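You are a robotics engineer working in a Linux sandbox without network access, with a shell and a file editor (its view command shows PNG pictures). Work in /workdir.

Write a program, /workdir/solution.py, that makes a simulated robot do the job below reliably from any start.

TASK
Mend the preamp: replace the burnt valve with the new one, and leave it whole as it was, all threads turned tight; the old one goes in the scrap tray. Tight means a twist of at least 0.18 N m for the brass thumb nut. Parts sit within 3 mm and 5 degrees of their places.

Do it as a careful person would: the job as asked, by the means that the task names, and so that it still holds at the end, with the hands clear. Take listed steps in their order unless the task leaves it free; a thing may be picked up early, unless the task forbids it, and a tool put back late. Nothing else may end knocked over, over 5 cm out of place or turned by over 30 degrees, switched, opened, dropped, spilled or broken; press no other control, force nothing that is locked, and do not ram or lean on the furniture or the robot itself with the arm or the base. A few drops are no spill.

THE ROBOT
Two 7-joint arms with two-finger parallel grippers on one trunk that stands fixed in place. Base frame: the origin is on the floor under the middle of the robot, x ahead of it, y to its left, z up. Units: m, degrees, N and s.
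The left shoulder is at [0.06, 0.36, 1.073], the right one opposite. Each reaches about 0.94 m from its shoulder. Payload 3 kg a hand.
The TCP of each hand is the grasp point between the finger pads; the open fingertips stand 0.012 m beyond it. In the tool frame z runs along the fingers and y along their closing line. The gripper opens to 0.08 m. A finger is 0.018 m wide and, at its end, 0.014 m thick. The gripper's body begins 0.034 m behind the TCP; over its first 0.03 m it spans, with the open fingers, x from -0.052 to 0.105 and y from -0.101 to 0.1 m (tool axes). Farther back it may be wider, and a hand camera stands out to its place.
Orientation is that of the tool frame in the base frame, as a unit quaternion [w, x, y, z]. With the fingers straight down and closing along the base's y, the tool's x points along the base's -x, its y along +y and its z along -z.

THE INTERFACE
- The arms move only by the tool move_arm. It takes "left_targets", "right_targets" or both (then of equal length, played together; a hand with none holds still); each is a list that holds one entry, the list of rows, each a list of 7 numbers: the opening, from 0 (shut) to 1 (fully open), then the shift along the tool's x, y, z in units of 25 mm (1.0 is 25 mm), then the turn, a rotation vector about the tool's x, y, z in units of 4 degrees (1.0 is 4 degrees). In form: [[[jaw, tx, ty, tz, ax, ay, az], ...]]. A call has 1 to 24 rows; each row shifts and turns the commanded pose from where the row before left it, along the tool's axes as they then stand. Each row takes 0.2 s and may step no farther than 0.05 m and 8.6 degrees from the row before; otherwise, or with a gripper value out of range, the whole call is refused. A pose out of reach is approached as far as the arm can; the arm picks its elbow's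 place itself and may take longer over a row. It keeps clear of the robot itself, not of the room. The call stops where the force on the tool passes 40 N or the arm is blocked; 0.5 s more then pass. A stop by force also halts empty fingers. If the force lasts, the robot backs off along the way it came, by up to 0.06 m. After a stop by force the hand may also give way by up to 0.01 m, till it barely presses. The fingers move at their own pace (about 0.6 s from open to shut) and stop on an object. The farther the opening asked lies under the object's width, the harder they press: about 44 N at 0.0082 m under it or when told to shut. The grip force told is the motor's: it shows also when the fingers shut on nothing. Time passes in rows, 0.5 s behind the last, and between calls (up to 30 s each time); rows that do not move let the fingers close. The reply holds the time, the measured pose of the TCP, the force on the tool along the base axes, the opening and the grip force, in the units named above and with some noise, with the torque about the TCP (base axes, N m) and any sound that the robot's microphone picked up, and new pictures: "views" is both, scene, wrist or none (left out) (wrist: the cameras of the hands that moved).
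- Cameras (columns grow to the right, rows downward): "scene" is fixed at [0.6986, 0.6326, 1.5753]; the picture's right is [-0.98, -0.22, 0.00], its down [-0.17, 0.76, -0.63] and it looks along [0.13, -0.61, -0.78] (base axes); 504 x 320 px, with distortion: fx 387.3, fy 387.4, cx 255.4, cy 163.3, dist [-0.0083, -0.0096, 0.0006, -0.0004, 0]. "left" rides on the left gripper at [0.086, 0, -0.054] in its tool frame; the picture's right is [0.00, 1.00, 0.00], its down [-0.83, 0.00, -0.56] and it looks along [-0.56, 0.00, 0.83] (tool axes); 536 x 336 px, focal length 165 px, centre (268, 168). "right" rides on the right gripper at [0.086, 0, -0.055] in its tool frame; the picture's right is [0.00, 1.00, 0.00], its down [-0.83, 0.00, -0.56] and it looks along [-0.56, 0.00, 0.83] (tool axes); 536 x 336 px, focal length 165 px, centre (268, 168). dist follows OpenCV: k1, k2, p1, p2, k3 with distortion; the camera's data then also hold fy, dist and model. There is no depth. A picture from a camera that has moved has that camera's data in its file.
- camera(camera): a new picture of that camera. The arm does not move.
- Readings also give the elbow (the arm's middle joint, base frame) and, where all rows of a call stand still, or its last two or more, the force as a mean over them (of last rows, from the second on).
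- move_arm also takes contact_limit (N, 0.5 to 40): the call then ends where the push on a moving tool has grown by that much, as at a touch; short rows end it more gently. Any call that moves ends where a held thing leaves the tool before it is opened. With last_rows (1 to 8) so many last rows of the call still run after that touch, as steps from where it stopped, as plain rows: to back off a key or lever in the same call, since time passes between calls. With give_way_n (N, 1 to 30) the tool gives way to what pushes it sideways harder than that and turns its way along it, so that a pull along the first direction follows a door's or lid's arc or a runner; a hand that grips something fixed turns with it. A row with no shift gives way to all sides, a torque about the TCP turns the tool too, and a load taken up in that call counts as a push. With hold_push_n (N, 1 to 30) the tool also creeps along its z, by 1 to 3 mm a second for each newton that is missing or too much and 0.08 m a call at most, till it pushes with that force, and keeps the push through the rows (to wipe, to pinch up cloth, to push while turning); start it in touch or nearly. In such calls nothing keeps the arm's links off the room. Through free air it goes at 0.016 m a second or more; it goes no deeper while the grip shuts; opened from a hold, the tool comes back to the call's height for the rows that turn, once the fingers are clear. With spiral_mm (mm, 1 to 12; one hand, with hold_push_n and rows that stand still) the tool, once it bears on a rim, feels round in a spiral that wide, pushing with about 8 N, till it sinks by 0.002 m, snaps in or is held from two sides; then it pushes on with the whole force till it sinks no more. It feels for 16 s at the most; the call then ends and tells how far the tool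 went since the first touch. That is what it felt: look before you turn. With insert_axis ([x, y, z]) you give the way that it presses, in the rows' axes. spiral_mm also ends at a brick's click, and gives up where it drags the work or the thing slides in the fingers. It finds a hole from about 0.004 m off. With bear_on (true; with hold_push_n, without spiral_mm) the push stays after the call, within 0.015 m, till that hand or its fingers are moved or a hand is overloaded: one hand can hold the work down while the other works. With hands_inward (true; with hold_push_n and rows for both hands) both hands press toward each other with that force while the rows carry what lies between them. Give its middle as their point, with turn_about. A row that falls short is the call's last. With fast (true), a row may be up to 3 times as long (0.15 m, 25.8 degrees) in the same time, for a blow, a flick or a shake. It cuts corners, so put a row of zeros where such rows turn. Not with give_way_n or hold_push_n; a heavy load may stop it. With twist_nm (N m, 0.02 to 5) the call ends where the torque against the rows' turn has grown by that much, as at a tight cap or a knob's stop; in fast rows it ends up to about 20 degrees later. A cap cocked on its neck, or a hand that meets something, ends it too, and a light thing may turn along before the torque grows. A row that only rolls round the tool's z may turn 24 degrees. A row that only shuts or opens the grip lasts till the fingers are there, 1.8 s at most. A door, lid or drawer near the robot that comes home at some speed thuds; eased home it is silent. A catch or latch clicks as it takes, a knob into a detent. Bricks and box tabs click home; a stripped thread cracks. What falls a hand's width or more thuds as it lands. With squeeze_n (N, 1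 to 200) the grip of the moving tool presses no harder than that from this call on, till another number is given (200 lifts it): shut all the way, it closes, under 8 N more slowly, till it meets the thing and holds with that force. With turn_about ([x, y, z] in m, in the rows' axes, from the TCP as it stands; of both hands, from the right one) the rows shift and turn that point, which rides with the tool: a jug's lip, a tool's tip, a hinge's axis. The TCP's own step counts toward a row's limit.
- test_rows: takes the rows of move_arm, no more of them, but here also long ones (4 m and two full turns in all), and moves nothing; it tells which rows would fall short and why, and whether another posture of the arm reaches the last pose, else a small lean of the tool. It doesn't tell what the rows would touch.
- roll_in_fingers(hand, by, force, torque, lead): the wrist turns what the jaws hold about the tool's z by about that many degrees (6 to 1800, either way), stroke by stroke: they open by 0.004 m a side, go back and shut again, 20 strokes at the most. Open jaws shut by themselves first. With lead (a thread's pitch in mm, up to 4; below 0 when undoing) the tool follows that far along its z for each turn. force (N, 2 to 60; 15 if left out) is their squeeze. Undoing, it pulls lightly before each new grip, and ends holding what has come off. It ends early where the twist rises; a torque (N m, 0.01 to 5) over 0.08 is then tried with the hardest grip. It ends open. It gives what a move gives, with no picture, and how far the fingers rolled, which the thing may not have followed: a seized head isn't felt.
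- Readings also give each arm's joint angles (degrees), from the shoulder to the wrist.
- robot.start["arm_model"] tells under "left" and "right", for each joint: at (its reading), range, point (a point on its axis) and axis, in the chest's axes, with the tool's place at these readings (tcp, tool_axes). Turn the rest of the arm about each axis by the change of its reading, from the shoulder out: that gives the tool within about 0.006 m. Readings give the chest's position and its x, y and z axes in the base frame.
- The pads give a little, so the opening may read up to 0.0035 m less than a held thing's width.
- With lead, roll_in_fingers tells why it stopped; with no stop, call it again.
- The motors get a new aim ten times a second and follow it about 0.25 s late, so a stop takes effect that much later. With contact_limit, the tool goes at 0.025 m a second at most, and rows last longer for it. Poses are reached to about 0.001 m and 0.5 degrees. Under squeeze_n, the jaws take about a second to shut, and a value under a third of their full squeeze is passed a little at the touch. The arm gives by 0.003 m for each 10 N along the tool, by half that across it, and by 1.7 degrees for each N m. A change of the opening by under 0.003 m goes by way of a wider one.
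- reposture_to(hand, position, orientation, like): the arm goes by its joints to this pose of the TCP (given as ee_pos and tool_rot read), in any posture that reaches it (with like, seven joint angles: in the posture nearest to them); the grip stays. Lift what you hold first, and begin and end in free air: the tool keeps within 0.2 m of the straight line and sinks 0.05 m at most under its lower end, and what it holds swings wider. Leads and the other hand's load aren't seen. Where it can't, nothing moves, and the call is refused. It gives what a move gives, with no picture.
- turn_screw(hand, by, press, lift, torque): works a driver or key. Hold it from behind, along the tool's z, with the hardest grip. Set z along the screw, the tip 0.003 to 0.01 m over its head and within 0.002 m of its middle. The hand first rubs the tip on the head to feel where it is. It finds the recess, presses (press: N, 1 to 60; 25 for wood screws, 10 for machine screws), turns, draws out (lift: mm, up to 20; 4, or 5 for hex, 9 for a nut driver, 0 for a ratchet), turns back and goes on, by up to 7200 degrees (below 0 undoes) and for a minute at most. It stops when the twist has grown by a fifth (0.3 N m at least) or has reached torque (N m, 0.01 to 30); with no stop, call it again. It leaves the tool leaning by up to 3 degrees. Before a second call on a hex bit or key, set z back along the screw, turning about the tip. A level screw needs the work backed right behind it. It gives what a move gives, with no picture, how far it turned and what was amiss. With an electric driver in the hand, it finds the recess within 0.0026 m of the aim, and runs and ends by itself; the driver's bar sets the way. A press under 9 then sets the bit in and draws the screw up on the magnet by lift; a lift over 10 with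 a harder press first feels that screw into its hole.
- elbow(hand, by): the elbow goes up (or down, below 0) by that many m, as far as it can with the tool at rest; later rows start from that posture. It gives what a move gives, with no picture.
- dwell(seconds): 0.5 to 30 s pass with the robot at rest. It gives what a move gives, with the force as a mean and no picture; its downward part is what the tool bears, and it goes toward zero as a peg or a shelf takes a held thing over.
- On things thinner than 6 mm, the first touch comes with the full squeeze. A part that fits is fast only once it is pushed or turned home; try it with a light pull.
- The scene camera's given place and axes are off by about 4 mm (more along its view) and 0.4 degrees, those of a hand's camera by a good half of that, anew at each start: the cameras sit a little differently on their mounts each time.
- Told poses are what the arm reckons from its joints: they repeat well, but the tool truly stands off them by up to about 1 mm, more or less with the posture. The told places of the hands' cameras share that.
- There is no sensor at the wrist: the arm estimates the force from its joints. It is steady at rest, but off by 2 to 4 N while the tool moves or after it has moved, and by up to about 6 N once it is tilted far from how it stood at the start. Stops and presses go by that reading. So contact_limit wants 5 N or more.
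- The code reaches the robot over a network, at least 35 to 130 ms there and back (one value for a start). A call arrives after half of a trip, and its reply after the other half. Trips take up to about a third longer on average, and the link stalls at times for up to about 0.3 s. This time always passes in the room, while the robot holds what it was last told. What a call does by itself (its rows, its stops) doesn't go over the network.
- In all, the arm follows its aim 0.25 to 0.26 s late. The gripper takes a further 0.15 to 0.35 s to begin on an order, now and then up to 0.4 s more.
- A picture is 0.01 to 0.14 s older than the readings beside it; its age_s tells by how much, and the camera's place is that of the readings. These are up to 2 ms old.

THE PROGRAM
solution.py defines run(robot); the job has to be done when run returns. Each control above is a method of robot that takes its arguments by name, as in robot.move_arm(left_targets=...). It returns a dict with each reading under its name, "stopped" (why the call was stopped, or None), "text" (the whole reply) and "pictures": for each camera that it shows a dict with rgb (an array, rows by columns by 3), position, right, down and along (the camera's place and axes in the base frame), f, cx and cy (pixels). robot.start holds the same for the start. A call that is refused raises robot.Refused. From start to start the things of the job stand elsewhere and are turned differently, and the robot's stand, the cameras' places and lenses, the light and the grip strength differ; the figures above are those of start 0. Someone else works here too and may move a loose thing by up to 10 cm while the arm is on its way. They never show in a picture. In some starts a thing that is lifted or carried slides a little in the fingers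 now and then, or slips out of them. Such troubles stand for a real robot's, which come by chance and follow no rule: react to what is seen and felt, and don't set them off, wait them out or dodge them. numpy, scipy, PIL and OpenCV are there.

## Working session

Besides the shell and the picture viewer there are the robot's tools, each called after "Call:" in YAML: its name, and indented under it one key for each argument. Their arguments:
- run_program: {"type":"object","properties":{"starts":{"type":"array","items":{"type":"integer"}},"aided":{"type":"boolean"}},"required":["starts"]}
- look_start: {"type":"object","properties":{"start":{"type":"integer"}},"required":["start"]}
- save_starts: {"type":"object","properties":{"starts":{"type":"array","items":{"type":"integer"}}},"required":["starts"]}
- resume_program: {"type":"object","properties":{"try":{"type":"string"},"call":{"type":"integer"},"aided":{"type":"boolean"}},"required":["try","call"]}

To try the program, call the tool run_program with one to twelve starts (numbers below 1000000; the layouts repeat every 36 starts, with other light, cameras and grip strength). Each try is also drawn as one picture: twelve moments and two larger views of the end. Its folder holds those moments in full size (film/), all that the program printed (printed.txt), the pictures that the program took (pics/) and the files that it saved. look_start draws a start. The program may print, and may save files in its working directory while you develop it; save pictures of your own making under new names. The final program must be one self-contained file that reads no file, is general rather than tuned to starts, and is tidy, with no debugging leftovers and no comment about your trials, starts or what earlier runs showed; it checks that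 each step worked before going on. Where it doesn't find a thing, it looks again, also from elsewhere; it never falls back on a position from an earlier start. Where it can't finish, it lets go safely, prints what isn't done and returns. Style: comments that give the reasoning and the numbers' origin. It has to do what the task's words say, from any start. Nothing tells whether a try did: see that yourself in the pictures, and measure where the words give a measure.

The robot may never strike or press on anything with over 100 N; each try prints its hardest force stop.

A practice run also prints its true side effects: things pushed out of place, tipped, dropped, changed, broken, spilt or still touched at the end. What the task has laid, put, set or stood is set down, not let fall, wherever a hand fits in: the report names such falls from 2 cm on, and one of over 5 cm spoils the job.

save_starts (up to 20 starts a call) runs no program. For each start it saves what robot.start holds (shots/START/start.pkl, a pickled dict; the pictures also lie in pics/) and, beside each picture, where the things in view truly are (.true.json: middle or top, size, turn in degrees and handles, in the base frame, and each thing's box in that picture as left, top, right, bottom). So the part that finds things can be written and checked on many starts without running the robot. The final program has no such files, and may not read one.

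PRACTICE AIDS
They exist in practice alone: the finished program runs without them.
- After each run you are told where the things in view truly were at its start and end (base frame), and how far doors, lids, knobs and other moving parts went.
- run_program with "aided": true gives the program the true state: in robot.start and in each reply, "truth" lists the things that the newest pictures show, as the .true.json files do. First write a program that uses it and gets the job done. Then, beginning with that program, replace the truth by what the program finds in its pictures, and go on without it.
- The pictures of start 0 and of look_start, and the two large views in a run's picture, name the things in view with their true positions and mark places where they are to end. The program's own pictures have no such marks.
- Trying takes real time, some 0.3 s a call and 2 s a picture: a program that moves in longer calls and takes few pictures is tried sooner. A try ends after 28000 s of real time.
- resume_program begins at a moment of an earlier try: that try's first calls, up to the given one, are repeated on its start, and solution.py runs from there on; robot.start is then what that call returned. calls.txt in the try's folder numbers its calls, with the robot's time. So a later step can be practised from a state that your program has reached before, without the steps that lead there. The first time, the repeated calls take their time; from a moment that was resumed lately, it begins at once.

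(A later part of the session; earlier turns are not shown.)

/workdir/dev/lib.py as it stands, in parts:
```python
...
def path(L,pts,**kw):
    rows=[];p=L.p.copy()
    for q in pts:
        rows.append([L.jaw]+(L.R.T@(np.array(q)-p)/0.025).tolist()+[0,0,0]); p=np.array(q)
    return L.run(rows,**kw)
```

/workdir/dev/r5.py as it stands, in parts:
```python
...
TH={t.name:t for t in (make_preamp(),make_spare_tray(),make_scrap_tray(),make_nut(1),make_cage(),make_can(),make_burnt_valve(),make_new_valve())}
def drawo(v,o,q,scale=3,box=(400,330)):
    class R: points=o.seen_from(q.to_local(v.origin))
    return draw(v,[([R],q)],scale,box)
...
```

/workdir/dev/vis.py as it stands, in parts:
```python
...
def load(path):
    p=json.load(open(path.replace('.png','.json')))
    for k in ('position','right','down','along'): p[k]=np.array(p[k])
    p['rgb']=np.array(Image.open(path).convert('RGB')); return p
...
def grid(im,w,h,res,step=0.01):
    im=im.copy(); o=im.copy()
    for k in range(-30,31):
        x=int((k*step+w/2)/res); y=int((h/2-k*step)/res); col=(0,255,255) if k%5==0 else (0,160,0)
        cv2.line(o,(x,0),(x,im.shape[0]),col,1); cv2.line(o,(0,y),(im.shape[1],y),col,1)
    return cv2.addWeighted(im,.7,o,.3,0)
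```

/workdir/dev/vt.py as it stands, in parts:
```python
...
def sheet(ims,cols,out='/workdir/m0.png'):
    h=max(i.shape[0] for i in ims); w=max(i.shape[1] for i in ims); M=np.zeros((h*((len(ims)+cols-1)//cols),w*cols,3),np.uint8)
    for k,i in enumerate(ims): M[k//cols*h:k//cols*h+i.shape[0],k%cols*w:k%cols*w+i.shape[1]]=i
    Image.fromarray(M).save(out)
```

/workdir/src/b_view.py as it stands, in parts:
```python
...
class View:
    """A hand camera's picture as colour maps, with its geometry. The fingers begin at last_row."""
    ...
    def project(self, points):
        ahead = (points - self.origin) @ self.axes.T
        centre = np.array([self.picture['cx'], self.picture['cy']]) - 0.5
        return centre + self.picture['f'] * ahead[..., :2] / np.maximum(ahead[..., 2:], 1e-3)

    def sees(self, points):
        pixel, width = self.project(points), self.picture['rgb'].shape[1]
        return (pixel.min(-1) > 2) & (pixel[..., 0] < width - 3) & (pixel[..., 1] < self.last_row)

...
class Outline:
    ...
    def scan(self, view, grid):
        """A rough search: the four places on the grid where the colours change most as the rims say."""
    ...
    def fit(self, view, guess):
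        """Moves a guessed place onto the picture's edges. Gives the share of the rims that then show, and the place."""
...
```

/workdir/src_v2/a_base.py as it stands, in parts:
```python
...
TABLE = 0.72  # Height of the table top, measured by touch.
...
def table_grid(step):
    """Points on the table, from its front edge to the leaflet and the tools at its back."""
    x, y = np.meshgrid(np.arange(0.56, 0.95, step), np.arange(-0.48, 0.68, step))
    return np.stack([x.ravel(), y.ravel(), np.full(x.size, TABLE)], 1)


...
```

```bash
cd /workdir; cat src/e_job.py src/f_run.py
```

```text
# ---------------------------------------------------------------- The job ----

class Job:
    def __init__(self, robot):
        self.left, self.right = Arm(robot, 'left', (0.58, 0.42, 1.0)), Arm(robot, 'right', (0.52, -0.4, 1.02))
        self.preamp, self.spare_tray, self.scrap_tray = make_preamp(), make_spare_tray(), make_scrap_tray()
        self.nuts, self.cage, self.can = [make_nut(1), make_nut(-1)], make_cage(), make_can()
        self.burnt, self.new = make_burnt_valve(), make_new_valve()
        self.things = [self.preamp, self.spare_tray, self.scrap_tray,
                       *self.nuts, self.cage, self.can, self.burnt, self.new]

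    # ---- Moving among the things ----

    def floor(self, arm, points, yaws, jaw, margin, skip=None):
        """For each pose, the lowest TCP height that keeps hand and load over everything within margin of them."""
        under = arm.underside(jaw)
        turned = np.stack([under @ spin(yaw).T for yaw in yaws]) + np.asarray(points)[:, None]
        floor = np.full(len(turned), TABLE - under[:, 2].min())
        for thing in self.things:
            if thing.place is None or thing in (skip, arm.held):
                continue
            x, y, _ = np.moveaxis(thing.place.to_local(turned), -1, 0)
            for front, back, right, left, top in thing.blocks:
                near = (x > front - margin) & (x < back + margin) & (y > right - margin) & (y < left + margin)
                floor = np.maximum(floor, np.where(near, thing.place.point[2] + top - under[:, 2], 0).max(1))
        return floor

    def travel(self, arm, point, yaw, jaw=None):
        """Goes over to point, or as near down to it as keeps the hand 15 mm or more from all things.

        An empty hand goes up, across and down. A load is carried just over whatever lies under it, so that it
        falls little if it slips: a valve would not survive 7 cm.
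        """
        jaw = arm.jaw if jaw is None else jaw
        points, yaws = np.linspace(arm.aim, point, 40), np.linspace(arm.yaw, yaw, 40)
        floor = self.floor(arm, points, yaws, max(jaw, arm.jaw), 0.015) + 0.018
        levels = np.maximum(np.maximum(floor[:-1], floor[1:]), min(arm.aim[2], point[2]))
        if not arm.held:
            levels[:] = max(floor.max(), arm.aim[2], point[2])
        steps = [0, *(np.flatnonzero(np.diff(levels)) + 1), len(levels)]
        legs = [(at_height(points[k], levels[begin]), yaws[k], jaw if k else arm.jaw)
                for begin, end in zip(steps, steps[1:]) for k in (begin, end)]
        for leg in (*legs, (at_height(point, max(point[2], floor[-1])), yaw, jaw)):
            if np.linalg.norm(leg[0] - arm.aim) > 1e-4 or leg[1:] != (arm.yaw, arm.jaw):
                if arm.move(*leg, step=0.025):
                    raise Setback(f'the {arm.side} hand met something on its way')

    def roomy_pose(self, arm, poses, jaw, skip=None):
        """The first of these (point, yaw) poses with room for the hand; less room will do only if none has more."""
        poses = [pose for pose in poses if arm.reaches(*pose)]
        if poses:
            points, yaws = map(np.array, zip(*poses))
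            for margin in (0.025, 0.015, 0.008, 0.003):
                free = self.floor(arm, points, yaws, jaw, margin, skip) < points[:, 2] - 0.001
                if free.any():
                    return poses[free.argmax()]
        raise Setback(f'there is no room for the {arm.side} hand')

    def rest(self, arm):
        self.travel(arm, arm.rest, 0)

    def ground(self, points):
        """The height on which a loose part would stand at each of these points."""
        x, y, _ = self.preamp.place.to_local(points).T
        return np.where((x > -0.041) & (x < 0.108) & (y > -0.145) & (y < 0.105), DECK, TABLE)

    # ---- Finding the things ----

    def find(self, thing, view, centre, reach, sure):
        """A thing's place by a picture, or None. It is tried where it was last seen, then within reach of centre."""
        def best_of(guesses, least):
            fits = [thing.outline.fit(view, guess) for guess in guesses]
            fits = [fit for fit in fits if fit[0] >= least and not self.is_twin(thing, fit[1], view)]
            return max(fits, key=lambda fit: fit[0])[1] if fits else None

        place = best_of([thing.place] if thing.place else [], thing.outline.sure)
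        if place is None:
            grid = table_grid(thing.outline.step)
            grid[:, 2] = self.ground(grid) if isinstance(thing, Part) else DECK if thing is self.preamp else TABLE
            grid = grid[view.sees(grid) & (np.linalg.norm((grid - centre)[:, :2], axis=1) < reach)]
            place = best_of(thing.outline.scan(view, grid) if len(grid) else [], sure)
        if place and thing.place:
            # Of the yaws that look alike, it has most likely kept the one nearest to what it had.
            place.yaw = thing.place.yaw + (wrap(place.yaw - thing.place.yaw, thing.period) if thing.period else 0)
        return place

    def is_twin(self, thing, place, view):
        """Whether what was taken for one nut is the other one, which may stand at another height."""
        tops = [view.project(nut.place.point + 0.016 * UP) for nut in self.nuts if nut is not thing and nut.place]
        return thing in self.nuts and any(apart(top, view.project(place.point + 0.016 * UP)) < 10 for top in tops)

    def look_for(self, arm, wanted=None):
        """Takes a picture and notes where wanted stands, and any loose thing nearby that has been moved.

        Tells whether wanted was seen.
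        """
        view = arm.look()
        reach = 1.2 * (view.origin[2] - TABLE)  # Farther out the view is too flat.
        for thing in self.things:
            if thing is not wanted and thing.spot and not thing.holder and apart(thing.spot.point, arm.aim) < reach:
                # A passing glance is less exact than a close look, so only a plain move counts.
                place = self.find(thing, view, thing.spot.point, 0.11, 0.75)
                if place and apart(place.point, thing.spot.point) > 0.02:
                    thing.stand(place)
        place = wanted and self.find(wanted, view, arm.aim, reach, wanted.outline.sure)
        if place:
            wanted.stand(place)
        return place is not None

    def search(self, arm, thing):
        """Looks for a thing from one lookout after another, the nearest to its last known place first."""
        lookouts = [np.array([x, y, 0.91]) for x in (0.61, 0.73, 0.85) for y in np.arange(-0.35, 0.66, 0.125)]
        near = thing.place.point if thing.place else arm.aim
        for point in sorted(lookouts, key=lambda point: apart(point, near)):
            if arm.reaches(point, 0):
                self.travel(arm, point, 0)
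                if self.look_for(arm, thing):
                    return
        raise Setback(f'the {thing.name} was not found')

    def locate(self, arm, thing, viewpoint):
        """Looks at a thing from close by, again and again until it stands where it was last seen."""
        for _ in range(6):
            before = thing.place
            self.travel(arm, *viewpoint())
            if not self.look_for(arm, thing):
                self.search(arm, thing)
            elif apart(before.point, thing.place.point) < 0.006 and abs(before.yaw - thing.place.yaw) < 5:
                return
        raise Setback(f'the {thing.name} does not keep its place')

    def locate_preamp(self, jaw=None):
        """From over the socket three edges of the deck show, and none of its red sides."""
        preamp = self.preamp
        self.locate(self.left, preamp, lambda: (at_height(preamp.place.point, 0.85), preamp.place.yaw, jaw))

    def survey(self):
        """Finds the preamp and the trays, and calibrates the left hand's camera on the preamp's deck."""
        arm = self.left
        self.right.lean = 15  # Upright it would not reach the far side of the scrap tray.
        self.right.move(self.right.rest, 0)
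        arm.move((0.68, 0.13, 1.0), 0, 0.08)
        view = arm.look()
        for thing in (self.preamp, self.spare_tray, self.scrap_tray):
            thing.stand(self.find(thing, view, arm.aim, 0.5, thing.outline.sure))
        if not self.preamp.place:
            self.search(arm, self.preamp)
        for part in (*self.nuts, self.cage, self.can, self.burnt):
            part.sit(self.preamp, part.home)
        for nut in self.nuts:
            nut.engaged = THREAD
        if not self.spare_tray.place:
            self.search(arm, self.spare_tray)
        self.new.sit(self.spare_tray, IN_RING)
        if not self.scrap_tray.place:
            self.search(arm, self.scrap_tray)
        self.locate_preamp()
        place, views = self.preamp.place, [arm.look()]
        for turn in (60, 0, -90, -150):
            arm.move(at_height(place.point, 0.94), place.yaw + turn)
            views.append(arm.look())
        mount_error, miss = calibrate(views, self.preamp.outline, place)
        if miss > 0.8:
            raise Setback('the views of the preamp do not agree')
        arm.mount_error = mount_error

    # ---- Picking up and setting down ----

    def grasp_pose(self, arm, part):
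        """The cage is gripped across its flanges; a round part any way, with the hand as little turned as can be."""
        place = part.place
        point = place.point + part.grip * UP
        yaws = place.yaw + np.arange(-360, 361, part.period or 10)
        yaws = sorted(yaws[(yaws > -150) & (yaws < HIGHEST_YAW)], key=lambda yaw: abs(yaw - wrap(place.yaw, 60)))
        return self.roomy_pose(arm, [(point, yaw) for yaw in yaws], part.opening, part)

    def locate_part(self, arm, part):
        def viewpoint():
            point, yaw = self.grasp_pose(arm, part)
            return point + 0.07 * UP, yaw, part.opening

        if part.holder is self.preamp:
            self.locate_preamp(part.opening)
        else:
            self.locate(arm, part.holder or part, viewpoint)

    def close_on(self, arm, part, point, yaw, opening):
        self.travel(arm, point, yaw, opening)
        if arm.approach(point):
            raise Setback(f'the fingers met something on the way to the {part.name}')
        arm.move(jaw=0)
        if abs(arm.gap - part.width) > 0.004:
            arm.move(jaw=opening)
            part.stand(part.place)  # It is not on its seat, if it had one, and must be sought by its own look.
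            raise Setback(f'the fingers missed the {part.name}')

    def pick(self, arm, part):
        self.locate_part(arm, part)
        point, yaw = self.grasp_pose(arm, part)
        self.close_on(arm, part, point, yaw, part.opening)
        arm.held, arm.held_yaw = part, part.place.yaw - yaw
        # Slowly till it is clear of its seat: a quick lift swings by a few mm, which would jam it there.
        if arm.move(point + 0.02 * UP, step=0.003, contact_limit=30):
            arm.move(point, step=0.003)
            arm.held = None
            arm.move(jaw=part.opening)
            raise Setback(f'the {part.name} is stuck')
        part.stand(None)

    def release(self, arm, foot):
        part, arm.held = arm.held, None
        part.stand(Place(at_height(arm.position, foot), arm.yaw + arm.held_yaw))
        arm.move(jaw=part.opening)

    def set_down(self, arm, point, yaw):
        """Feels the last 2 cm of the way down, as the part may have slid in the fingers, and lets go once it stands."""
        part = arm.held
        self.travel(arm, point, yaw)
        arm.move(point + 0.02 * UP, step=0.02)
        if not arm.touch_down(point[2] - 0.012):
            raise Setback(f'the {part.name} found nothing to stand on')
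        self.release(arm, point[2] - part.grip)

    def park(self, arm):
        """Stands the held part on a free patch of the table, after a look that nothing has been moved there."""
        part = arm.held
        spots = [np.array([x, y, TABLE + part.grip]) for x in np.arange(0.62, 0.75, 0.025)
                 for y in np.arange(-0.2, 0.6, 0.025)]
        poses = [(spot, 0) for spot in sorted(spots, key=lambda spot: apart(spot, part.parking))]
        self.travel(arm, self.roomy_pose(arm, poses, part.opening)[0] + 0.03 * UP, 0)
        self.look_for(arm)
        self.set_down(arm, *self.roomy_pose(arm, poses, part.opening))

    def take_off(self, part):
        self.pick(self.left, part)
        self.park(self.left)

    def scrap(self):
        """The scrap tray is out of the left arm's reach, so the right one fetches the valve from the table."""
        arm, part, tray = self.right, self.burnt, self.scrap_tray
        self.rest(self.left)
        self.pick(arm, part)
        self.locate(arm, tray, lambda: (tray.place.point + 0.085 * UP, 0))
        shifts = [(x, y, 0.004 + part.grip) for x in (-0.025, 0, 0.025) for y in (-0.03, -0.015, 0, 0.015, 0.03)]
        poses = [(tray.place.to_base(shift), yaw) for shift in sorted(shifts, key=np.linalg.norm)
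                 for yaw in sorted(range(-60, 91, 15), key=abs)]
        self.set_down(arm, *self.roomy_pose(arm, poses, part.opening))
        part.sit(tray, tray.place.to_local(part.place.point))
        self.rest(arm)

    # ---- Fitting ----

    def lower_onto_seat(self, part, yaw, feel_round):
        """Brings the held part down on its seat, feeling for that if it lands on the lip. Tells how high it stands."""
        arm = self.left
        seat = self.preamp.place.to_base(part.home) + part.grip * UP
        self.travel(arm, seat, yaw)
        if not arm.approach(seat + (part.lip + 0.008) * UP):
            arm.touch_down(seat[2] - 0.008)
        if feel_round or arm.position[2] - seat[2] > 0.55 * part.lip:
            arm.press(part.push, spiral_mm=4.5)
        else:
            arm.press(part.push)
        return arm.position[2] - seat[2]

    def fit(self, part):
        """Valve and can snap as they go home; the cage only comes to stand on the deck."""
        arm = self.left
        self.pick(arm, part)
        for attempt in range(2):
            self.locate_preamp()
            arm.sounds.clear()
            yaw = self.preamp.place.yaw - arm.held_yaw
            height = self.lower_onto_seat(part, yaw if abs(yaw) < HIGHEST_YAW else wrap(yaw, 180), attempt > 0)
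            if abs(height) < 0.5 * part.lip and (part is self.cage or arm.sounds[-1:] == ['snap']):
                self.release(arm, DECK)
                part.sit(self.preamp, part.home)
                return
            arm.move(arm.aim + 0.016 * UP, step=0.003)
        raise Setback(f'the {part.name} does not go home')

    # ---- The nuts ----

    def window(self, nut):
        """The yaws between which the hand turns a nut: one flat apart, so that each stroke grips the next flats.

        More than 32 degrees off square the hand meets the cage. Where the wrist's range cuts the window short,
        the closing fingers turn the nut the rest of the way.
        """
        square_on = self.preamp.place.yaw - 90 * np.sign(nut.home[1])
        high = min(square_on + FLAT / 2, HIGHEST_YAW)
        return max(high - FLAT, square_on - 32), high

    def grip_nut(self, nut):
        """Grips a nut on its stud, coming down square to the cage where there is most room. Gives its window."""
        self.locate_preamp(0.036)
        low, high = self.window(nut)
        yaw = min(self.preamp.place.yaw - 90 * np.sign(nut.home[1]), high)
        self.close_on(self.left, nut, nut.place.point + nut.grip * UP, yaw, 0.036)
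        return low, high

    def regrip(self, begin, end):
        """Waypoints that open the fingers clear of a nut's corners, swing them back and shut them again."""
        point = self.left.aim
        return [(0.031, point, yaw) for yaw in np.linspace(end, begin, 3)] + [(0, point, begin)]

    def turn(self, nut, begin, end, flats):
        """Turns a nut by strokes from one yaw to the other; the hand stands at the latter and ends there, shut."""
        arm = self.left
        for done in range(0, flats, 3):
            # The nut draws the shut hand onto its axis; aiming there keeps the hand from dragging the preamp.
            arm.move(at_height(arm.position, arm.aim[2]))
            # The last row only lets the wrist catch up before the fingers open.
            stroke = self.regrip(begin, end) + [(0, arm.aim, yaw) for yaw in ((begin + end) / 2, end, end)]
            strokes = min(3, flats - done)
            if arm.play(stroke * strokes) or abs(arm.gap - nut.width) > 0.004:
                raise Setback('the fingers lost the nut')
            nut.engaged = max(nut.engaged + (strokes if begin > end else -strokes), 0)

    def lifts_off(self, nut):
        """Pulls lightly on the gripped nut. If its thread holds it, the hand comes back."""
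        arm, point = self.left, self.left.aim
        arm.held, arm.held_yaw = nut, 0.0
        if not arm.move(point + 0.01 * UP, step=0.001, contact_limit=6):
            nut.stand(None)
            nut.engaged = 0
            return True
        arm.held = None
        nut.sit(self.preamp, nut.home)
        arm.move(point, step=0.002)
        return False

    def unscrew(self, nut):
        arm = self.left
        if not nut.holder:
            return self.take_off(nut)
        low, high = self.grip_nut(nut)
        arm.move(yaw=high, turn=4)
        self.turn(nut, low, high, nut.engaged)
        for _ in range(THREAD // 3):
            if self.lifts_off(nut):
                return self.park(arm)
            self.turn(nut, low, high, 3)
        raise Setback('a nut does not come off')

    def start_thread(self, nut):
        """Sets the nut on its stud and gives it a first stroke, after which it must hold against a pull."""
        self.pick(self.left, nut)
        for attempt in range(3):
            self.locate_preamp()
            low, high = self.window(nut)
            if self.lower_onto_seat(nut, high, attempt > 0) < 0.5 * nut.lip + 0.002 * attempt:
                self.left.move(yaw=low, turn=6)
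                if not self.lifts_off(nut):
                    nut.engaged = 1
                    return self.left.move(jaw=0.036)
        raise Setback('a nut does not take its thread')

    def stands_fast(self, low, high):
        """A slow tightening stroke. Tells whether the nut stood fast and forced the fingers over its corners.

        The twist that the arm reports is too noisy for 0.18 N m, but the opening is exact: it stays the same while
        the nut follows, and changes by 0.8 mm or more if it does not. To spread fingers that press with 32 N or
        more on flats 10 mm long takes over 0.3 N m.
        """
        arm, gaps = self.left, []
        arm.play(self.regrip(high, low))
        for yaw in np.linspace(high, low, 4)[1:]:
            if arm.move(yaw=yaw, turn=5):
                raise Setback('the hand met something while tightening a nut')
            gaps.append(arm.gap)
        return np.ptp(gaps) > 0.0005

    def screw_on(self, nut):
        arm = self.left
        if not nut.engaged:
            self.start_thread(nut)
        low, high = self.grip_nut(nut)
        arm.move(yaw=low, turn=4)
        self.turn(nut, high, low, THREAD - nut.engaged)
        in_a_row = 0
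        for _ in range(THREAD):
            # Once may be the fingers settling from the corners onto the flats.
            in_a_row = in_a_row + 1 if self.stands_fast(low, high) else 0
            if in_a_row == 3:
                return arm.move(jaw=0.036)
        nut.engaged = 0
        raise Setback('a nut does not get tight')

    # ---- Setbacks ----

    def follow_fall(self, arm):
        """Finds the part that has slipped out of the fingers. Right over a seat it has most likely dropped back."""
        part = arm.dropped
        arm.move(jaw=part.opening)
        home = self.preamp.place.to_base(part.home)
        foot = home if apart(arm.position, home) < 0.012 else at_height(arm.position, self.ground(arm.position))
        part.stand(Place(foot, arm.yaw + arm.held_yaw))
        if part is self.new and apart(foot, self.spare_tray.place.point) < 0.012:
            part.sit(self.spare_tray, IN_RING)
        else:
            self.locate(arm, part, lambda: (part.place.point + (part.grip + 0.08) * UP, 0))
        if part in self.nuts and apart(part.place.point, home) < 0.004:
            part.sit(self.preamp, part.home)
        arm.dropped = None

    def recover(self):
        """Empties the hands: a held part is stood on the table, so that the next try grips it anew."""
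        for arm in (self.right, self.left):
            if arm.dropped:
                self.follow_fall(arm)
            elif arm.held:
                self.park(arm)
            elif arm.jaw == 0:
                arm.move(jaw=min(arm.gap + 0.01, 0.08))
        self.rest(self.right)

    def attempt(self, name, step):
        for again in range(5):
            try:
                if again:
                    self.recover()
                step()
                return True
            except Setback as setback:
                print(f'Setback in "{name}": {setback}.')
        return False

    # ---- The whole job ----

    def steps(self):
        """In the order of the preamp's leaflet: each part covers the next."""
        left, right = self.nuts
        return [('find the preamp and the trays', self.survey),
                ('take off the left nut', lambda: self.unscrew(left)),
                ('take off the right nut', lambda: self.unscrew(right)),
                ('take off the cage', lambda: self.take_off(self.cage)),
                ('take off the shield can', lambda: self.take_off(self.can)),
                ('pull the burnt valve', lambda: self.take_off(self.burnt)),
                ('put the burnt valve in the scrap tray', self.scrap),
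                ('fit the new valve', lambda: self.fit(self.new)),
                ('fit the shield can', lambda: self.fit(self.can)),
                ('fit the cage', lambda: self.fit(self.cage)),
                ('screw on the left nut', lambda: self.screw_on(left)),
                ('screw on the right nut', lambda: self.screw_on(right))]

    def clear_hands(self):
        self.recover()
        self.rest(self.left)

    def do(self):
        steps = self.steps()
        while steps and self.attempt(*steps[0]):
            steps.pop(0)
        self.attempt('clear the hands', self.clear_hands)
        print('Not done: ' + '; '.join(name for name, _ in steps) + '.' if steps else 'The preamp is mended.')


def run(robot):
    Job(robot).do()
```

```bash
cd /workdir; cat dev/mk.sh dev/w_log.py dev/w_vis.py dev/sum.py dev/lg.sh dev/r5.py dev/sh1.py; ls runs | tail -20
```

```text
#!/bin/bash
cd /workdir; cat src/a_base.py src/b_view.py src/c_arm.py src/d_things.py src/e_job.py "$@" > solution.py; python -m pyflakes solution.py 2>/dev/null; python -c "import ast;ast.parse(open('solution.py').read())"; wc -l solution.py


import pickle
np.set_printoptions(suppress=True, linewidth=200, precision=4)
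LOG = open('log.txt', 'w')
def log(*a): print(*a, file=LOG, flush=True)
def brief(truth, names=None):
    return ' '.join(f"{t['name'].split()[-2][:5]}{t['name'].split()[-1][:5]}{t.get('centre', t.get('top'))}y{t.get('yaw')}t{t.get('tilt')}".replace(', ', ',') if ' ' in t['name'] else f"{t['name']}{t['centre']}y{t['yaw']}t{t['tilt']}".replace(', ', ',') for t in truth if 'knob' not in t['name'] and (not names or t['name'] in names))
class Spy:
    def __init__(s, robot): s.r, s.start, s.Refused, s.n, s.t, s.truth = robot, robot.start, robot.Refused, 0, 0, None
    def move_arm(s, **kw):
        r = s.r.move_arm(**kw); s.n += 1; s.t = r['t']; k = 'left_' if 'left_targets' in kw else 'right_'
        w, x, y, z = r[k + 'tool_rot']; R = Rotation.from_quat([x, y, z, w]).as_matrix()
        log(f"  {s.n} t{r['t']:.0f} {k[0]} n{len(kw[k + 'targets'][0])}", {a: b for a, b in kw.items() if 'targets' not in a} or '', np.array(r[k + 'ee_pos']), f"y{wrap(bearing(R[:, 1]) - 90):.1f} g{r[k + 'finger_gap']}/{r[k + 'gripper_force']:.0f} F{r[k + 'force']} Tz{r[k + 'torque'][2]}", (r['stopped'] or '')[:110], r.get('heard') or '', 'd' + str(np.round((np.array(r[k + 'ee_pos']) - getattr(s.job, k[:-1]).aim) * 1000, 1)))
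        return r
    def camera(s, **kw):
        r = s.r.camera(**kw); s.last = r['pictures']; s.n += 1; s.truth = r.get('truth')
        if s.truth: log(f'  {s.n} TRUE', brief(s.truth))
        return r
    def __getattr__(s, name):
        def call(**kw):
            s.n += 1; r = getattr(s.r, name)(**kw); log(f'  {s.n} {name}', kw, r.get('stopped')); return r
        return call
def true_place(thing, truth):
    found = [t for t in truth or [] if t['name'] == thing.name]
    if not found: return None
    t = min(found, key=lambda t: apart(t.get('centre', t.get('top')), thing.place.point)) if thing.place else found[0]
    c, yaw = np.array(t.get('centre', t.get('top'))), t['yaw'] + 90
    if thing.name == 'preamp': return Place(at_height(c - spin(yaw) @ [0.033, -0.02, 0], DECK), wrap(yaw))
    if thing.period and thing.place: yaw = thing.place.yaw + wrap(yaw - thing.place.yaw, thing.period)
    elif thing.place: yaw = thing.place.yaw
    if t.get('tilt', 0) > 10: log('TILTED', t)
    return Place(at_height(c, TABLE), wrap(yaw))
SHOTS = []
class Logged(Job):
    def __init__(s, robot):
        s.spy = Spy(robot); s.spy.job = s; super().__init__(s.spy)
    def attempt(s, name, step):
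        log('==', name, s.spy.n, s.spy.t); return super().attempt(name, step)
    def recover(s):
        log('== recover'); s.left.look(); super().recover()
    def keep(s, arm, thing, view):
        with open('shots.pkl', 'ab') as f:
            pickle.dump(dict(n=s.spy.n, picture=view.picture, last_row=view.last_row, mount=arm.mount_error, name=thing.name, truth=s.spy.truth, side=arm.side, held=arm.held and arm.held.name, tcp=arm.position, axes=arm.axes, jaw=arm.gap,
                             prior=thing.place and (thing.place.point, thing.place.yaw)), f)
class Seen(Logged):
    def find(s, thing, view, centre, reach, sure):
        import time; t0 = time.process_time()
        place = super().find(thing, view, centre, reach, sure); wanted = sure == thing.outline.sure
        true = true_place(thing, s.spy.truth)
        if wanted or not place or apart(place.point, thing.place.point) > .02:
            if wanted or place: s.keep(s.left if view.picture is s.spy.last.get('left') else s.right, thing, view)
            e = f'err{np.round((place.point - true.point)[:2] * 1000, 1)} dy{wrap(place.yaw - true.yaw, thing.period or 1):.1f}' if place and true else ''
            log(f'  {s.spy.n} SEE' if wanted else f'  {s.spy.n} glance', thing.name, place and (place.point, round(place.yaw, 1), round(thing.outline.fit(view, place)[0], 2)), e, f'cpu{time.process_time() - t0:.1f}')
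        if place and thing.place and apart(place.point, thing.place.point) > .02: print(f'MOVED {thing.name} {thing.place.point} -> {place.point} n{s.spy.n} wanted={wanted} true {true and true.point}')
        return place
    def recover(s):
        d = [(a, a.dropped) for a in (s.left, s.right) if a.dropped]
        for a, part in d:
            s.spy.camera(camera='scene'); print('DROP', part.name, 'n', s.spy.n, 'hand', a.position, brief(s.spy.truth or [], [part.name]))
        log('== recover'); Job.recover(s)
def run(robot):
    job = Seen(robot)
    try: job.do()
    finally: job.spy.camera(camera='scene'); print('t', job.spy.t, 'calls', job.spy.n)
import sys,re,glob
for d in sorted(glob.glob(f'/workdir/runs/{sys.argv[1]}*')):
    L=open(d+'/log.txt').read().split('\n'); print(d.split('/')[-1])
    if 's' in sys.argv[2]:
        o=[]
        for l in L:
            m=re.match(r'\s+(\d+) (SEE|glance) (.*?) (None|\(array.*, ([\w.()]+)\)) ?(err\[(.*)\] dy(\S+))? ?cpu(\S+)',l)
            if m: o.append(f"{m[3].split()[-1][:3]}{'!' if m[2]=='glance' else ''}:"+('NONE' if m[4]=='None' else re.sub(r'[^\d.]|np.float64','',m[5].replace('np.float64',''))[1:]+'('+','.join((m[7] or '').split())+')'))
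        print('  ',' '.join(o))
    if 't' in sys.argv[2]:
        o=[]
        for l in L:
            if l.startswith('== screw'): o.append('\n  ')
            m=re.search(r"twist_nm': ([\d.]+)}.* y(\S+) g(\S+)/(\d+) .* Tz(\S+) (stopped in row (\d+))?",l)
            if m: o.append(f"{m[1][1:]}:{float(m[2]):.0f}/{float(m[3])*1000:.1f}/{m[5]}{'*' if m[6] else ''}")
        print('  ',m and m[4] or '',' '.join(o))
    if 'f' in sys.argv[2]:
        for i,l in enumerate(L):
            if 'hold_push_n' in l:
                z=lambda x:re.search(r'\[\s*(\S+)\s+(\S+)\s+([\d.]+)\s*\] y',x).groups()
                a,b=z(L[i-1]),z(l); print(f"   {l.split()[0]} push{re.search(r'push_n.: (\d+)',l)[1]}{' SPIRAL' if 'spiral' in l else ''} z{a[2]}->{b[2]} dxy{1000*(float(b[0])-float(a[0])):.1f},{1000*(float(b[1])-float(a[1])):.1f} {'snap' if 'snap' in l+L[i-1] else ''}",end=' |')
        print()
#!/bin/bash
# lg.sh run from to [names regex for TRUE lines]
awk -v a=$2 -v b=$3 '($1=="=="&&on)||($1+0>=a&&$1+0<=b){print; on=1} $1+0>b{exit}' /workdir/runs/$1/log.txt | python3 -c "
import sys,re
pat=sys.argv[1]
for l in sys.stdin:
    l=l.strip()
    if ' TRUE ' in l:
        w=l.split(); l=' '.join(w[:2]+[x for x in w[2:] if re.search(pat,x)])
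    l=re.sub(r'stopped in row (\d+) of (\d+)[^:]*: ',r'STOP\1/\2 ',l); l=l.replace('the force on the tool changed by as much as was asked','touch').split('; the commanded')[0]
    l=l.replace(\"'contact_limit'\",'cl').replace(\"'hold_push_n'\",'hp').replace(\"'spiral_mm'\",'sp').replace(\"'twist_nm'\",'tw').replace(', ',',').replace('  ',' '); l=re.sub(r'(?<![0-9])0\.','.',l); l=re.sub(r'stopped in row (\d+) .(left|right) hand.: ',r'STOP\1 ',l)
    print(l[:190])
" "${4:-.}"
import sys; sys.path.insert(0,'/workdir/dev')
from r1 import *
TH={t.name:t for t in (make_preamp(),make_spare_tray(),make_scrap_tray(),make_nut(1),make_cage(),make_can(),make_burnt_valve(),make_new_valve())}
def drawo(v,o,q,scale=3,box=(400,330)):
    class R: points=o.seen_from(q.to_local(v.origin))
    return draw(v,[([R],q)],scale,box)
if __name__=='__main__':
  pat=sys.argv[1]; ims=[]
  for name in sys.argv[2:]:
    o=TH[name].outline; out=[]; t0=time.time(); n=0; A=[]
    for s in allshots(pat):
        if s['held']==name or s['i'] in (1,2) and '02[13]' in pat: continue
        for t in [t for t in s['truth'] or [] if t['name']==name and 'centre' in t]:
            s['prior']=(t['centre'],0); p=tplace(s,name); rng=1.1*(s['tcp'][2]+.054-TABLE)
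            if s['tcp'][2]-p.point[2]<0.065 or apart(p.point,s['tcp'])>rng or p.point[2]>.75 and name!='preamp' or t['tilt']>5: continue
            if s['held'] and name==s['held']: continue
            v=mkview(s)
            if not v.sees(p.point+.01*UP): continue
            grid=table_grid(o.step); grid[:,2]=p.point[2]; grid=grid[v.sees(grid)&(np.linalg.norm((grid-s['tcp'])[:,:2],axis=1)<rng)]
            R=[o.fit(v,c) for c in o.scan(v,grid)]; n+=1
            others=[u['centre'] for u in s['truth'] if u['name']==name and 'centre' in u]
            good=[(sc,q) for sc,q in R if apart(q.point,p.point)<.012]; bad=[sc for sc,q in R if min(apart(q.point,c) for c in others)>=.012]
            sc,q=max(good,key=lambda g:g[0]) if good else (0,p)
            A.append((s['name']==name,sc,max(bad+[0]),apart(q.point,p.point)*1000,f"{s['run'][9:]}.{s['i']}",v,q))
    for tgt in (True,False):
        B=[a for a in A if a[0]==tgt]
        if B: print(f"{name:18} target={tgt} n={len(B)} share pct0,10,50 {np.percentile([a[1] for a in B],[0,10,50]).round(2)} false top {sorted([(round(float(a[2]),2),a[4]) for a in B])[-3:]} err50,100 {np.percentile([a[3] for a in B if a[1]>=o.sure] or [0],[50,100]).round(1)} low {[(a[4],round(float(a[1]),2)) for a in B if a[1]<o.sure][:6]}")
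    ims+=[drawo(a[5],o,a[6]) for a in sorted([a for a in A if a[0]] or A,key=lambda a:a[1])[:4]]
    print('  sec',round((time.time()-t0)/max(n,1),2))
  sheet(ims,4)
import sys; sys.path.insert(0,'/workdir/dev')
from slides import *
RUNS=[d.split('/')[-2] for d in sorted(glob.glob('/workdir/runs/*/shots.pkl'))]
def allshots(pat=''):
    import re
    for r in RUNS:
        if re.search(pat,r):
            for i,s in enumerate(shots(r)):
                s['run']=r; s['i']=i; yield s
exec(open('/workdir/src/a_base.py').read()); exec(open('/workdir/src/b_view.py').read()); exec(open('/workdir/src/c_arm.py').read()); exec(open('/workdir/src/d_things.py').read())
def tru(s,name=None):
    name=name or s['name']
    f=[t for t in s['truth'] if t['name']==name and 'centre' in t]
    if not f: return None
    ref=s['prior'][0] if s['prior'] is not None else s['tcp']
    return min(f,key=lambda t:apart(t['centre'],ref))
def mkview(s): return View(s['picture'],s['last_row'],s['mount'])
def crop(v,p,half,scale,img=None):
    u=v.project(np.array(p)); im=Image.fromarray(v.picture['rgb'] if img is None else img).crop((int(u[0])-half,int(u[1])-half,int(u[0])+half,int(u[1])+half)).resize((2*half*scale,)*2,Image.BICUBIC)
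    return np.array(im.convert('RGB'))[::-1,::-1]
025_start18
026_start14
026_start33
026_start50
027_start18
027_start50
028_start50
028_start69
029_start39
029_start40
029_start41
029_start42
029_start43
029_start44
029_start69
029_start86
030_start86
031_start86
032_start81
032_start82
```

```bash
cd /workdir; cat dev/r1.py dev/r6.py dev/r7.py dev/r8.py dev/x4.py dev/x7.py; ls runs/032_start81 runs/032_start81/pics | head -80; cat runs/032_start81/printed.txt
```

```text
import sys; sys.path.insert(0,'/workdir/dev')
from sh1 import *
def tplace(s,name=None):
    name=name or s['name']; t=tru(s,name)
    if t is None: return None
    c=np.array(t['centre']); yaw=t['yaw']+90
    if name=='preamp': return Place(at_height(c-spin(yaw)@[0.033,-0.02,0],DECK),wrap(yaw))
    return Place(at_height(c,t['foot_top_z'][0]),wrap(yaw))
if __name__=='__main__':
  # mean profiles along local lines
  def prof(name,pts,colours,round_=False):
    out={c:[] for c in colours}
    for s in allshots('02[13]'):
        if s['name']!=name or s['i']<3 or s['side']!='left' and name!='burnt valve' and name!='scrap tray': continue
        p=tplace(s)
        if p is None or s['tcp'][2]-p.point[2]<0.07: continue
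        v=mkview(s)
        if round_: p.yaw=bearing(p.point-v.origin)
        for c in colours: out[c].append(v.sample(v.maps[c],p.to_base(pts)))
    for c in colours: print(name,c,len(out[c]),'\n',np.round(np.median(out[c],0),1))
  L=lambda a,b,n: np.linspace(a,b,n)
  print('valve near side z 0..50 step2'); prof('burnt valve',L((-.0105,0,0),(-.0105,0,.05),26),['dark'],True)
  print('valve across at z .02, -16..16 step 1'); prof('burnt valve',L((0,-.016,.016),(0,.016,.016),33),['dark'],True)
  print('valve across at z .036, -16..16 step 1'); prof('burnt valve',L((0,-.016,.038),(0,.016,.038),33),['dark'],True)
  print('can top across -22..22'); prof('valve shield can',L((0,-.022,.058),(0,.022,.058),45),['dark'],True); prof('valve shield can',L((-.022,0,.058),(.022,0,.058),45),['dark'],True)
  print('nut top across -18..18'); prof('brass thumb nut',L((0,-.018,.016),(0,.018,.016),37),['dark','brass'],True); prof('brass thumb nut',L((-.022,0,.016),(.018,0,.016),41),['dark','brass'],True)
import sys; sys.path.insert(0,'/workdir/dev')
from r5 import *
ims=[]
for s in allshots('029_start43'):
    if s['name']=='scrap tray' and s['side']=='right':
        v=mkview(s); o=TH['scrap tray'].outline; s['prior']=s['prior'] or (s['tcp'],0); p=tplace(s,'scrap tray')
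        sc,q=o.fit(v,p); print(s['run'],s['n'],sc,(q.point-p.point)*1000,s['tcp'])
        ims.append(drawo(v,o,p,2,(520,330)))
        if len(ims)==1: ims.append(np.repeat((np.clip(v.maps[ORANGE],0,1)*255).astype(np.uint8)[::-1,::-1,None],3,2)[6:,8:-8])
sheet(ims[:4],2)
import sys; sys.path.insert(0,'/workdir/dev')
from r5 import *
def mk(a,b,h,w,slack=2):
    edge=rectangle(ORANGE,-a,a,-b,b,h,(w,)*4)
    return Outline([edge[(edge[:,1]>-a+.001)|(abs(edge[:,2])>.04)]],.008,.6,range(-90,90,10),slack=slack)
D=[]
for s in allshots('02[69]'):
    if s['name']=='scrap tray':
        s['prior']=s['prior'] or (s['tcp'],0); D.append((s['side'],mkview(s),tplace(s,'scrap tray')))
print(len(D))
for a,b,h,w in [(.049,.064,.028,.025),(.05,.065,.028,.025),(.05,.066,.028,.025),(.051,.066,.028,.025),(.051,.067,.028,.022),(.052,.067,.028,.022),(.05,.065,.03,.027),(.051,.066,.028,.022),(.051,.066,.026,.02)]:
    o=mk(a,b,h,w); R=[(sd,*o.fit(v,p),p,v) for sd,v,p in D]
    for side in ('left','right'):
        sc=[r[1] for r in R if r[0]==side]; e=np.array([(r[2].point-r[3].point)[:2]*1000 for r in R if r[0]==side])
        m=[np.mean(misses(r[4],r[2],o.trace(r[4],r[2],10)[0])) for r in R if r[0]==side]
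        print((a,b,h,w),side,'share',np.percentile(sc,[0,20,50]).round(2),'err',e.mean(0).round(1),e.std(0).round(1),'bias px',np.round(np.mean(m),2),end=' | ')
    print()
import sys; sys.path.insert(0,'/workdir/dev')
from r5 import *
ims=[]; big=[]
for s in allshots('031'):
    v=mkview(s)
    if s['n'] in (22,127): p=tplace(s); ims.append(crop(v,p.point+.008*UP,26,5))
    if s['n']==143: ims.append(crop(v,s['tcp']-.008*UP,43,3))
    if s['n'] in (337,346) and len(big)<2 and not (big and s['n']==337): big.append(v.picture['rgb'][::-1,::-1])
    if s['n']==175: ims.append(crop(v,np.array([.832,.078,.787]),26,5))
top=np.hstack([i[:258,:258] for i in ims[:4]]); bot=np.hstack(big)[:,:top.shape[1]]
Image.fromarray(np.vstack([top[:,:bot.shape[1]],bot])).save('/workdir/m0.png'); print(len(ims),len(big))


def adopt(job):
    """Sets the job's state from the truth (after a resume)."""
    job.spy.camera(camera='scene'); T = job.spy.truth
    job.right.lean = 15
    job.left.move((0.68, 0.13, 1.0), 0); job.left.look(); T = job.spy.truth + T
    nuts = sorted({tuple(t['centre']) for t in T if 'nut' in t['name']}, key=lambda c: c[1])
    for th in job.things:
        if th in job.nuts: th.stand(Place(at_height(nuts[job.nuts.index(th)], TABLE)))
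        elif th.name == 'scrap tray': th.stand(true_place(th, [t for t in T if 'centre' in t]))
        else: th.stand(true_place(th, T))
    job.new.sit(job.spare_tray, (0, 0, 0.005))


def run(robot):
    job = Aided(robot); arm = job.left
    adopt(job)
    def views(part, p):
        for d, yaw in (((0, 0, .1), 0), ((.04, 0, .14), 0), ((0, 0, .12), 60), ((0, 0, .12), -70), ((0, .08, .22), 0)):
            arm.move(at_height(arm.aim, max(arm.aim[2], .87))); arm.move(at_height(p + d, .87), yaw); arm.move(at_height(p, TABLE) + d)
            job.keep(arm, part, arm.look())
    job.pick(arm, job.new); job.set_down(arm, np.array([.64, .56, TABLE + job.new.grip]), 0)
    views(job.new, job.new.place.point)
    for part, spot in ((job.new, (.64, .56)), (job.can, (.66, .44)), (job.nuts[0], (.64, .27)), (job.nuts[1], (.62, .35)), (job.cage, (.62, .12))):
        job.pick(arm, part)
        job.travel(arm, np.array([spot[0], spot[1], .83]), 0)
        for arm.lean in np.arange(7, 71 if part in job.nuts else 50, 7): arm.move()
        arm.move_to_height(.79 if part is job.nuts[0] else .81 if part is job.nuts[1] else .77)
        arm.held = None; arm.move(jaw=.08); arm.move_to_height(.87)
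        for arm.lean in np.arange(arm.lean - 7, -1, -7): arm.move()
        arm.look(); part.stand(Place((*spot, TABLE))); part.stand(true_place(part, job.spy.truth))
        if part.place: views(part, part.place.point)


def run(robot):
    # upside-down nut: does it take the thread?
    job = Seen(robot); a = job.left; job.right.lean = 15
    a.move(jaw=.05); a.move(jaw=.05); a.move(a.aim + .05 * UP)
    job.survey()
    l, r = job.nuts; l.stand(Place((.621, .276, TABLE))); r.stand(Place((.778, .01, DECK))); l.engaged = r.engaged = 0
    job.attempt('right', lambda: job.screw_on(r)); job.spy.camera(camera='scene')
    job.attempt('pick', lambda: job.pick(a, l))
    for nut in (l, r):
        low, high = job.window(nut)
        for dz in (.03, .045):
            job.travel(a, job.preamp.place.to_base(nut.home) + (dz + nut.grip) * UP, high); v = a.look(); job.keep(a, job.preamp, v)
            job.find(job.preamp, v, a.aim, .1, job.preamp.outline.sure)
    job.park(a); job.rest(a)
runs/032_start81:
calls.txt
film
film.png
pics
printed.txt
solution.py

runs/032_start81/pics:
000_left.json
000_left.png
000_right.json
000_right.png
000_scene.json
000_scene.png
003_left.json
003_left.png
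007_left.json
007_left.png
008_left.json
008_left.png
010_left.json
010_left.png
013_left.json
013_left.png
015_left.json
015_left.png
018_left.json
018_left.png
022_left.json
022_left.png
090_left.json
090_left.png
098_left.json
098_left.png
160_left.json
160_left.png
167_left.json
167_left.png
180_left.json
180_left.png
187_left.json
187_left.png
207_left.json
207_left.png
216_left.json
216_left.png
229_left.json
229_left.png
239_right.json
239_right.png
254_right.json
254_right.png
256_right.json
256_right.png
270_left.json
270_left.png
288_left.json
288_left.png
300_left.json
300_left.png
303_left.json
303_left.png
Setback in "fit the shield can": there is no room for the left hand.
Setback in "fit the shield can": there is no room for the left hand.
Setback in "fit the shield can": there is no room for the left hand.
Setback in "fit the shield can": there is no room for the left hand.
Setback in "fit the shield can": there is no room for the left hand.
Not done: fit the shield can; fit the cage; screw on the left nut; screw on the right nut.
```

```bash
cd /workdir; tail -25 runs/032_start81/calls.txt | cut -c1-260; cat runs/032_start81/pics/303_left.json; cat dev/slides.py | head -60; cat dev/vis.py | head -5; grep -n "def draw" -A14 dev/*.py | head -60
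```

```text
241 532.1 s move_arm
242 533.0 s move_arm
243 533.8 s move_arm
244 534.6 s move_arm
245 535.5 s move_arm
246 536.3 s move_arm
247 537.9 s move_arm
248 538.7 s move_arm
249 538.8 s camera
250 540.2 s move_arm
251 541.1 s move_arm
252 542.1 s move_arm
253 542.9 s move_arm
254 545.1 s move_arm
255 548.4 s move_arm
256 549.6 s move_arm
257 550.8 s move_arm
258 554.2 s move_arm
259 555.2 s move_arm
260 555.3 s camera
261 556.9 s move_arm
262 558.3 s move_arm
263 558.4 s camera
264 560.3 s move_arm
265 561.3 s move_arm
{"position": [0.5238, 0.4004, 0.9643], "right": [-0.0, 1.0, -0.0027], "down": [0.8258, 0.0015, 0.564], "along": [0.564, -0.0022, -0.8258], "f": 165.1, "cx": 268.0, "cy": 168.0, "age_s": 0.021}import sys,pickle,glob; sys.path.insert(0,'/workdir/dev'); from vt import *
def shots(run):
    out=[]
    with open(f'/workdir/runs/{run}/shots.pkl','rb') as f:
        while True:
            try: out.append(pickle.load(f))
            except EOFError: return out
if __name__=='__main__':
  G={'brass thumb nut':.010,'valve cage':.009,'valve shield can':0,'new valve':.004,'burnt valve':.004}
  for d in sorted(glob.glob(f'/workdir/runs/{sys.argv[1]}_*')):
    r=d.split('/')[-1]; o=[]
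    for s in shots(r):
        if s['held']:
            t=[t for t in s['truth'] if t['name']==s['held']]
            if not t: o.append(s['held'][-3:]+'?'); continue
            t=min(t,key=lambda t:np.linalg.norm(t['centre']-s['tcp'])); e=s['axes'].T@(t['centre']-s['tcp']+[0,0,G[s['held']]])*1000
            o.append(f"{s['held'][-3:]}({e[0]:.0f},{e[1]:.0f},{e[2]:.0f})t{t['tilt']}")
    print(r[4:],' '.join(o[:8]))
import json,numpy as np,cv2
from PIL import Image
def load(path):
    p=json.load(open(path.replace('.png','.json')))
    for k in ('position','right','down','along'): p[k]=np.array(p[k])
dev/r5.py:4:def drawo(v,o,q,scale=3,box=(400,330)):
dev/r5.py-5-    class R: points=o.seen_from(q.to_local(v.origin))
dev/r5.py-6-    return draw(v,[([R],q)],scale,box)
dev/r5.py-7-if __name__=='__main__':
dev/r5.py-8-  pat=sys.argv[1]; ims=[]
dev/r5.py-9-  for name in sys.argv[2:]:
dev/r5.py-10-    o=TH[name].outline; out=[]; t0=time.time(); n=0; A=[]
dev/r5.py-11-    for s in allshots(pat):
dev/r5.py-12-        if s['held']==name or s['i'] in (1,2) and '02[13]' in pat: continue
dev/r5.py-13-        for t in [t for t in s['truth'] or [] if t['name']==name and 'centre' in t]:
dev/r5.py-14-            s['prior']=(t['centre'],0); p=tplace(s,name); rng=1.1*(s['tcp'][2]+.054-TABLE)
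dev/r5.py-15-            if s['tcp'][2]-p.point[2]<0.065 or apart(p.point,s['tcp'])>rng or p.point[2]>.75 and name!='preamp' or t['tilt']>5: continue
dev/r5.py-16-            if s['held'] and name==s['held']: continue
dev/r5.py-17-            v=mkview(s)
dev/r5.py-18-            if not v.sees(p.point+.01*UP): continue
--
dev/vt.py:16:def draw(view,items,scale=3,box=None):
dev/vt.py-17-    import cv2
dev/vt.py-18-    im=cv2.resize(view.picture['rgb'],None,fx=scale,fy=scale,interpolation=cv2.INTER_CUBIC)
dev/vt.py-19-    allp=[]
dev/vt.py-20-    for rims,place in items:
dev/vt.py-21-        for r in rims:
dev/vt.py-22-            for u in view.project(place.to_base(r.points)):
dev/vt.py-23-                allp.append(u); cv2.circle(im,(int((u[0]+.5)*scale*16-8),int((u[1]+.5)*scale*16-8)),16,(0,255,255),-1,cv2.LINE_AA,4)
dev/vt.py-24-    if box:
dev/vt.py-25-        c=(np.array(allp).min(0)+np.array(allp).max(0))/2*scale; im=np.array(Image.fromarray(im).crop((int(c[0]-box[0]/2),int(c[1]-box[1]/2),int(c[0]+box[0]/2),int(c[1]+box[1]/2))))
dev/vt.py-26-    return im[::-1,::-1]
dev/vt.py-27-def sheet(ims,cols,out='/workdir/m0.png'):
dev/vt.py-28-    h=max(i.shape[0] for i in ims); w=max(i.shape[1] for i in ims); M=np.zeros((h*((len(ims)+cols-1)//cols),w*cols,3),np.uint8)
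dev/vt.py-29-    for k,i in enumerate(ims): M[k//cols*h:k//cols*h+i.shape[0],k%cols*w:k%cols*w+i.shape[1]]=i
dev/vt.py-30-    Image.fromarray(M).save(out)
```

View /workdir/runs/032_start81/pics/303_left.png

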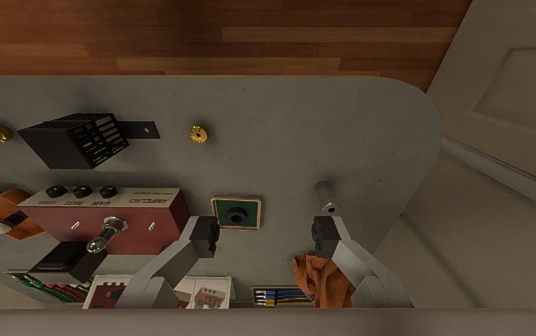

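```bash
cd /workdir; cat > dev/r9.py <<'E'
import sys; sys.path.insert(0,'/workdir/dev')
from r5 import *
import json
def loadp(path):
    p=json.load(open(path.replace('.png','.json'))); p['rgb']=np.array(Image.open(path).convert('RGB')); return p
ims=[]
for n in ('300','303'):
    p=loadp(f'/workdir/runs/032_start81/pics/{n}_left.png'); v=View(p,336,np.zeros(6))
    R=np.array([p['right'],p['down'],p['along']]); 
    tx=-0.83*R[1]-0.56*R[2]; tz=-0.56*R[1]+0.83*R[2]; tcp=np.array(p['position'])-0.086*tx+0.054*tz
    v.last_row=v.project(tcp+.011*tx+.014*tz)[1]; print(tcp,v.last_row)
    reach=1.2*(v.origin[2]-TABLE)
    for name in ('valve shield can','brass thumb nut','valve cage'):
        o=TH[name].outline; grid=table_grid(o.step); grid=grid[v.sees(grid)&(np.linalg.norm((grid-tcp)[:,:2],axis=1)<reach)]
        F=[o.fit(v,g) for g in o.scan(v,grid)]
        print(n,name,[(round(s,2),q.point[:2].round(3).tolist()) for s,q in F])
        if 'can' in name: s,q=max(F,key=lambda f:f[0]); ims.append(drawo(v,o,q))
sheet(ims,2)
E
python dev/r9.py; python - <<'E'
import json
for n in ('288','300','303'): print(json.load(open(f'/workdir/runs/032_start81/pics/{n}_left.json'))['position'])
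E
```

```text
[0.6704 0.4488 0.8196] 208.0359239699335
300 valve shield can [(0.0, [0.676, 0.287]), (np.float64(0.27), [0.608, 0.342]), (np.float64(0.28), [0.61, 0.307]), (0.0, [0.695, 0.294])]
300 brass thumb nut [(np.float64(0.89), [0.621, 0.298]), (np.float64(0.25), [0.628, 0.31]), (0.0, [0.614, 0.311]), (0.0, [0.635, 0.291])]
300 valve cage [(0.0, [0.661, 0.345]), (np.float64(0.12), [0.615, 0.35]), (np.float64(0.17), [0.595, 0.344]), (np.float64(0.13), [0.641, 0.29])]
[0.6102 0.4003 0.9107] 208.03643100034907
303 valve shield can [(np.float64(0.71), [0.714, 0.232]), (np.float64(0.65), [0.714, 0.21]), (np.float64(0.37), [0.72, 0.374]), (np.float64(0.48), [0.714, 0.192])]
303 brass thumb nut [(np.float64(0.97), [0.621, 0.297]), (np.float64(0.42), [0.609, 0.306]), (np.float64(0.25), [0.632, 0.308]), (np.float64(0.36), [0.763, 0.377])]
303 valve cage [(np.float64(0.67), [0.62, 0.147]), (np.float64(0.39), [0.62, 0.128]), (np.float64(0.21), [0.674, 0.116]), (np.float64(0.36), [0.62, 0.114])]
[0.6853, 0.1333, 0.9047]
[0.5841, 0.449, 0.8733]
[0.5238, 0.4004, 0.9643]
```

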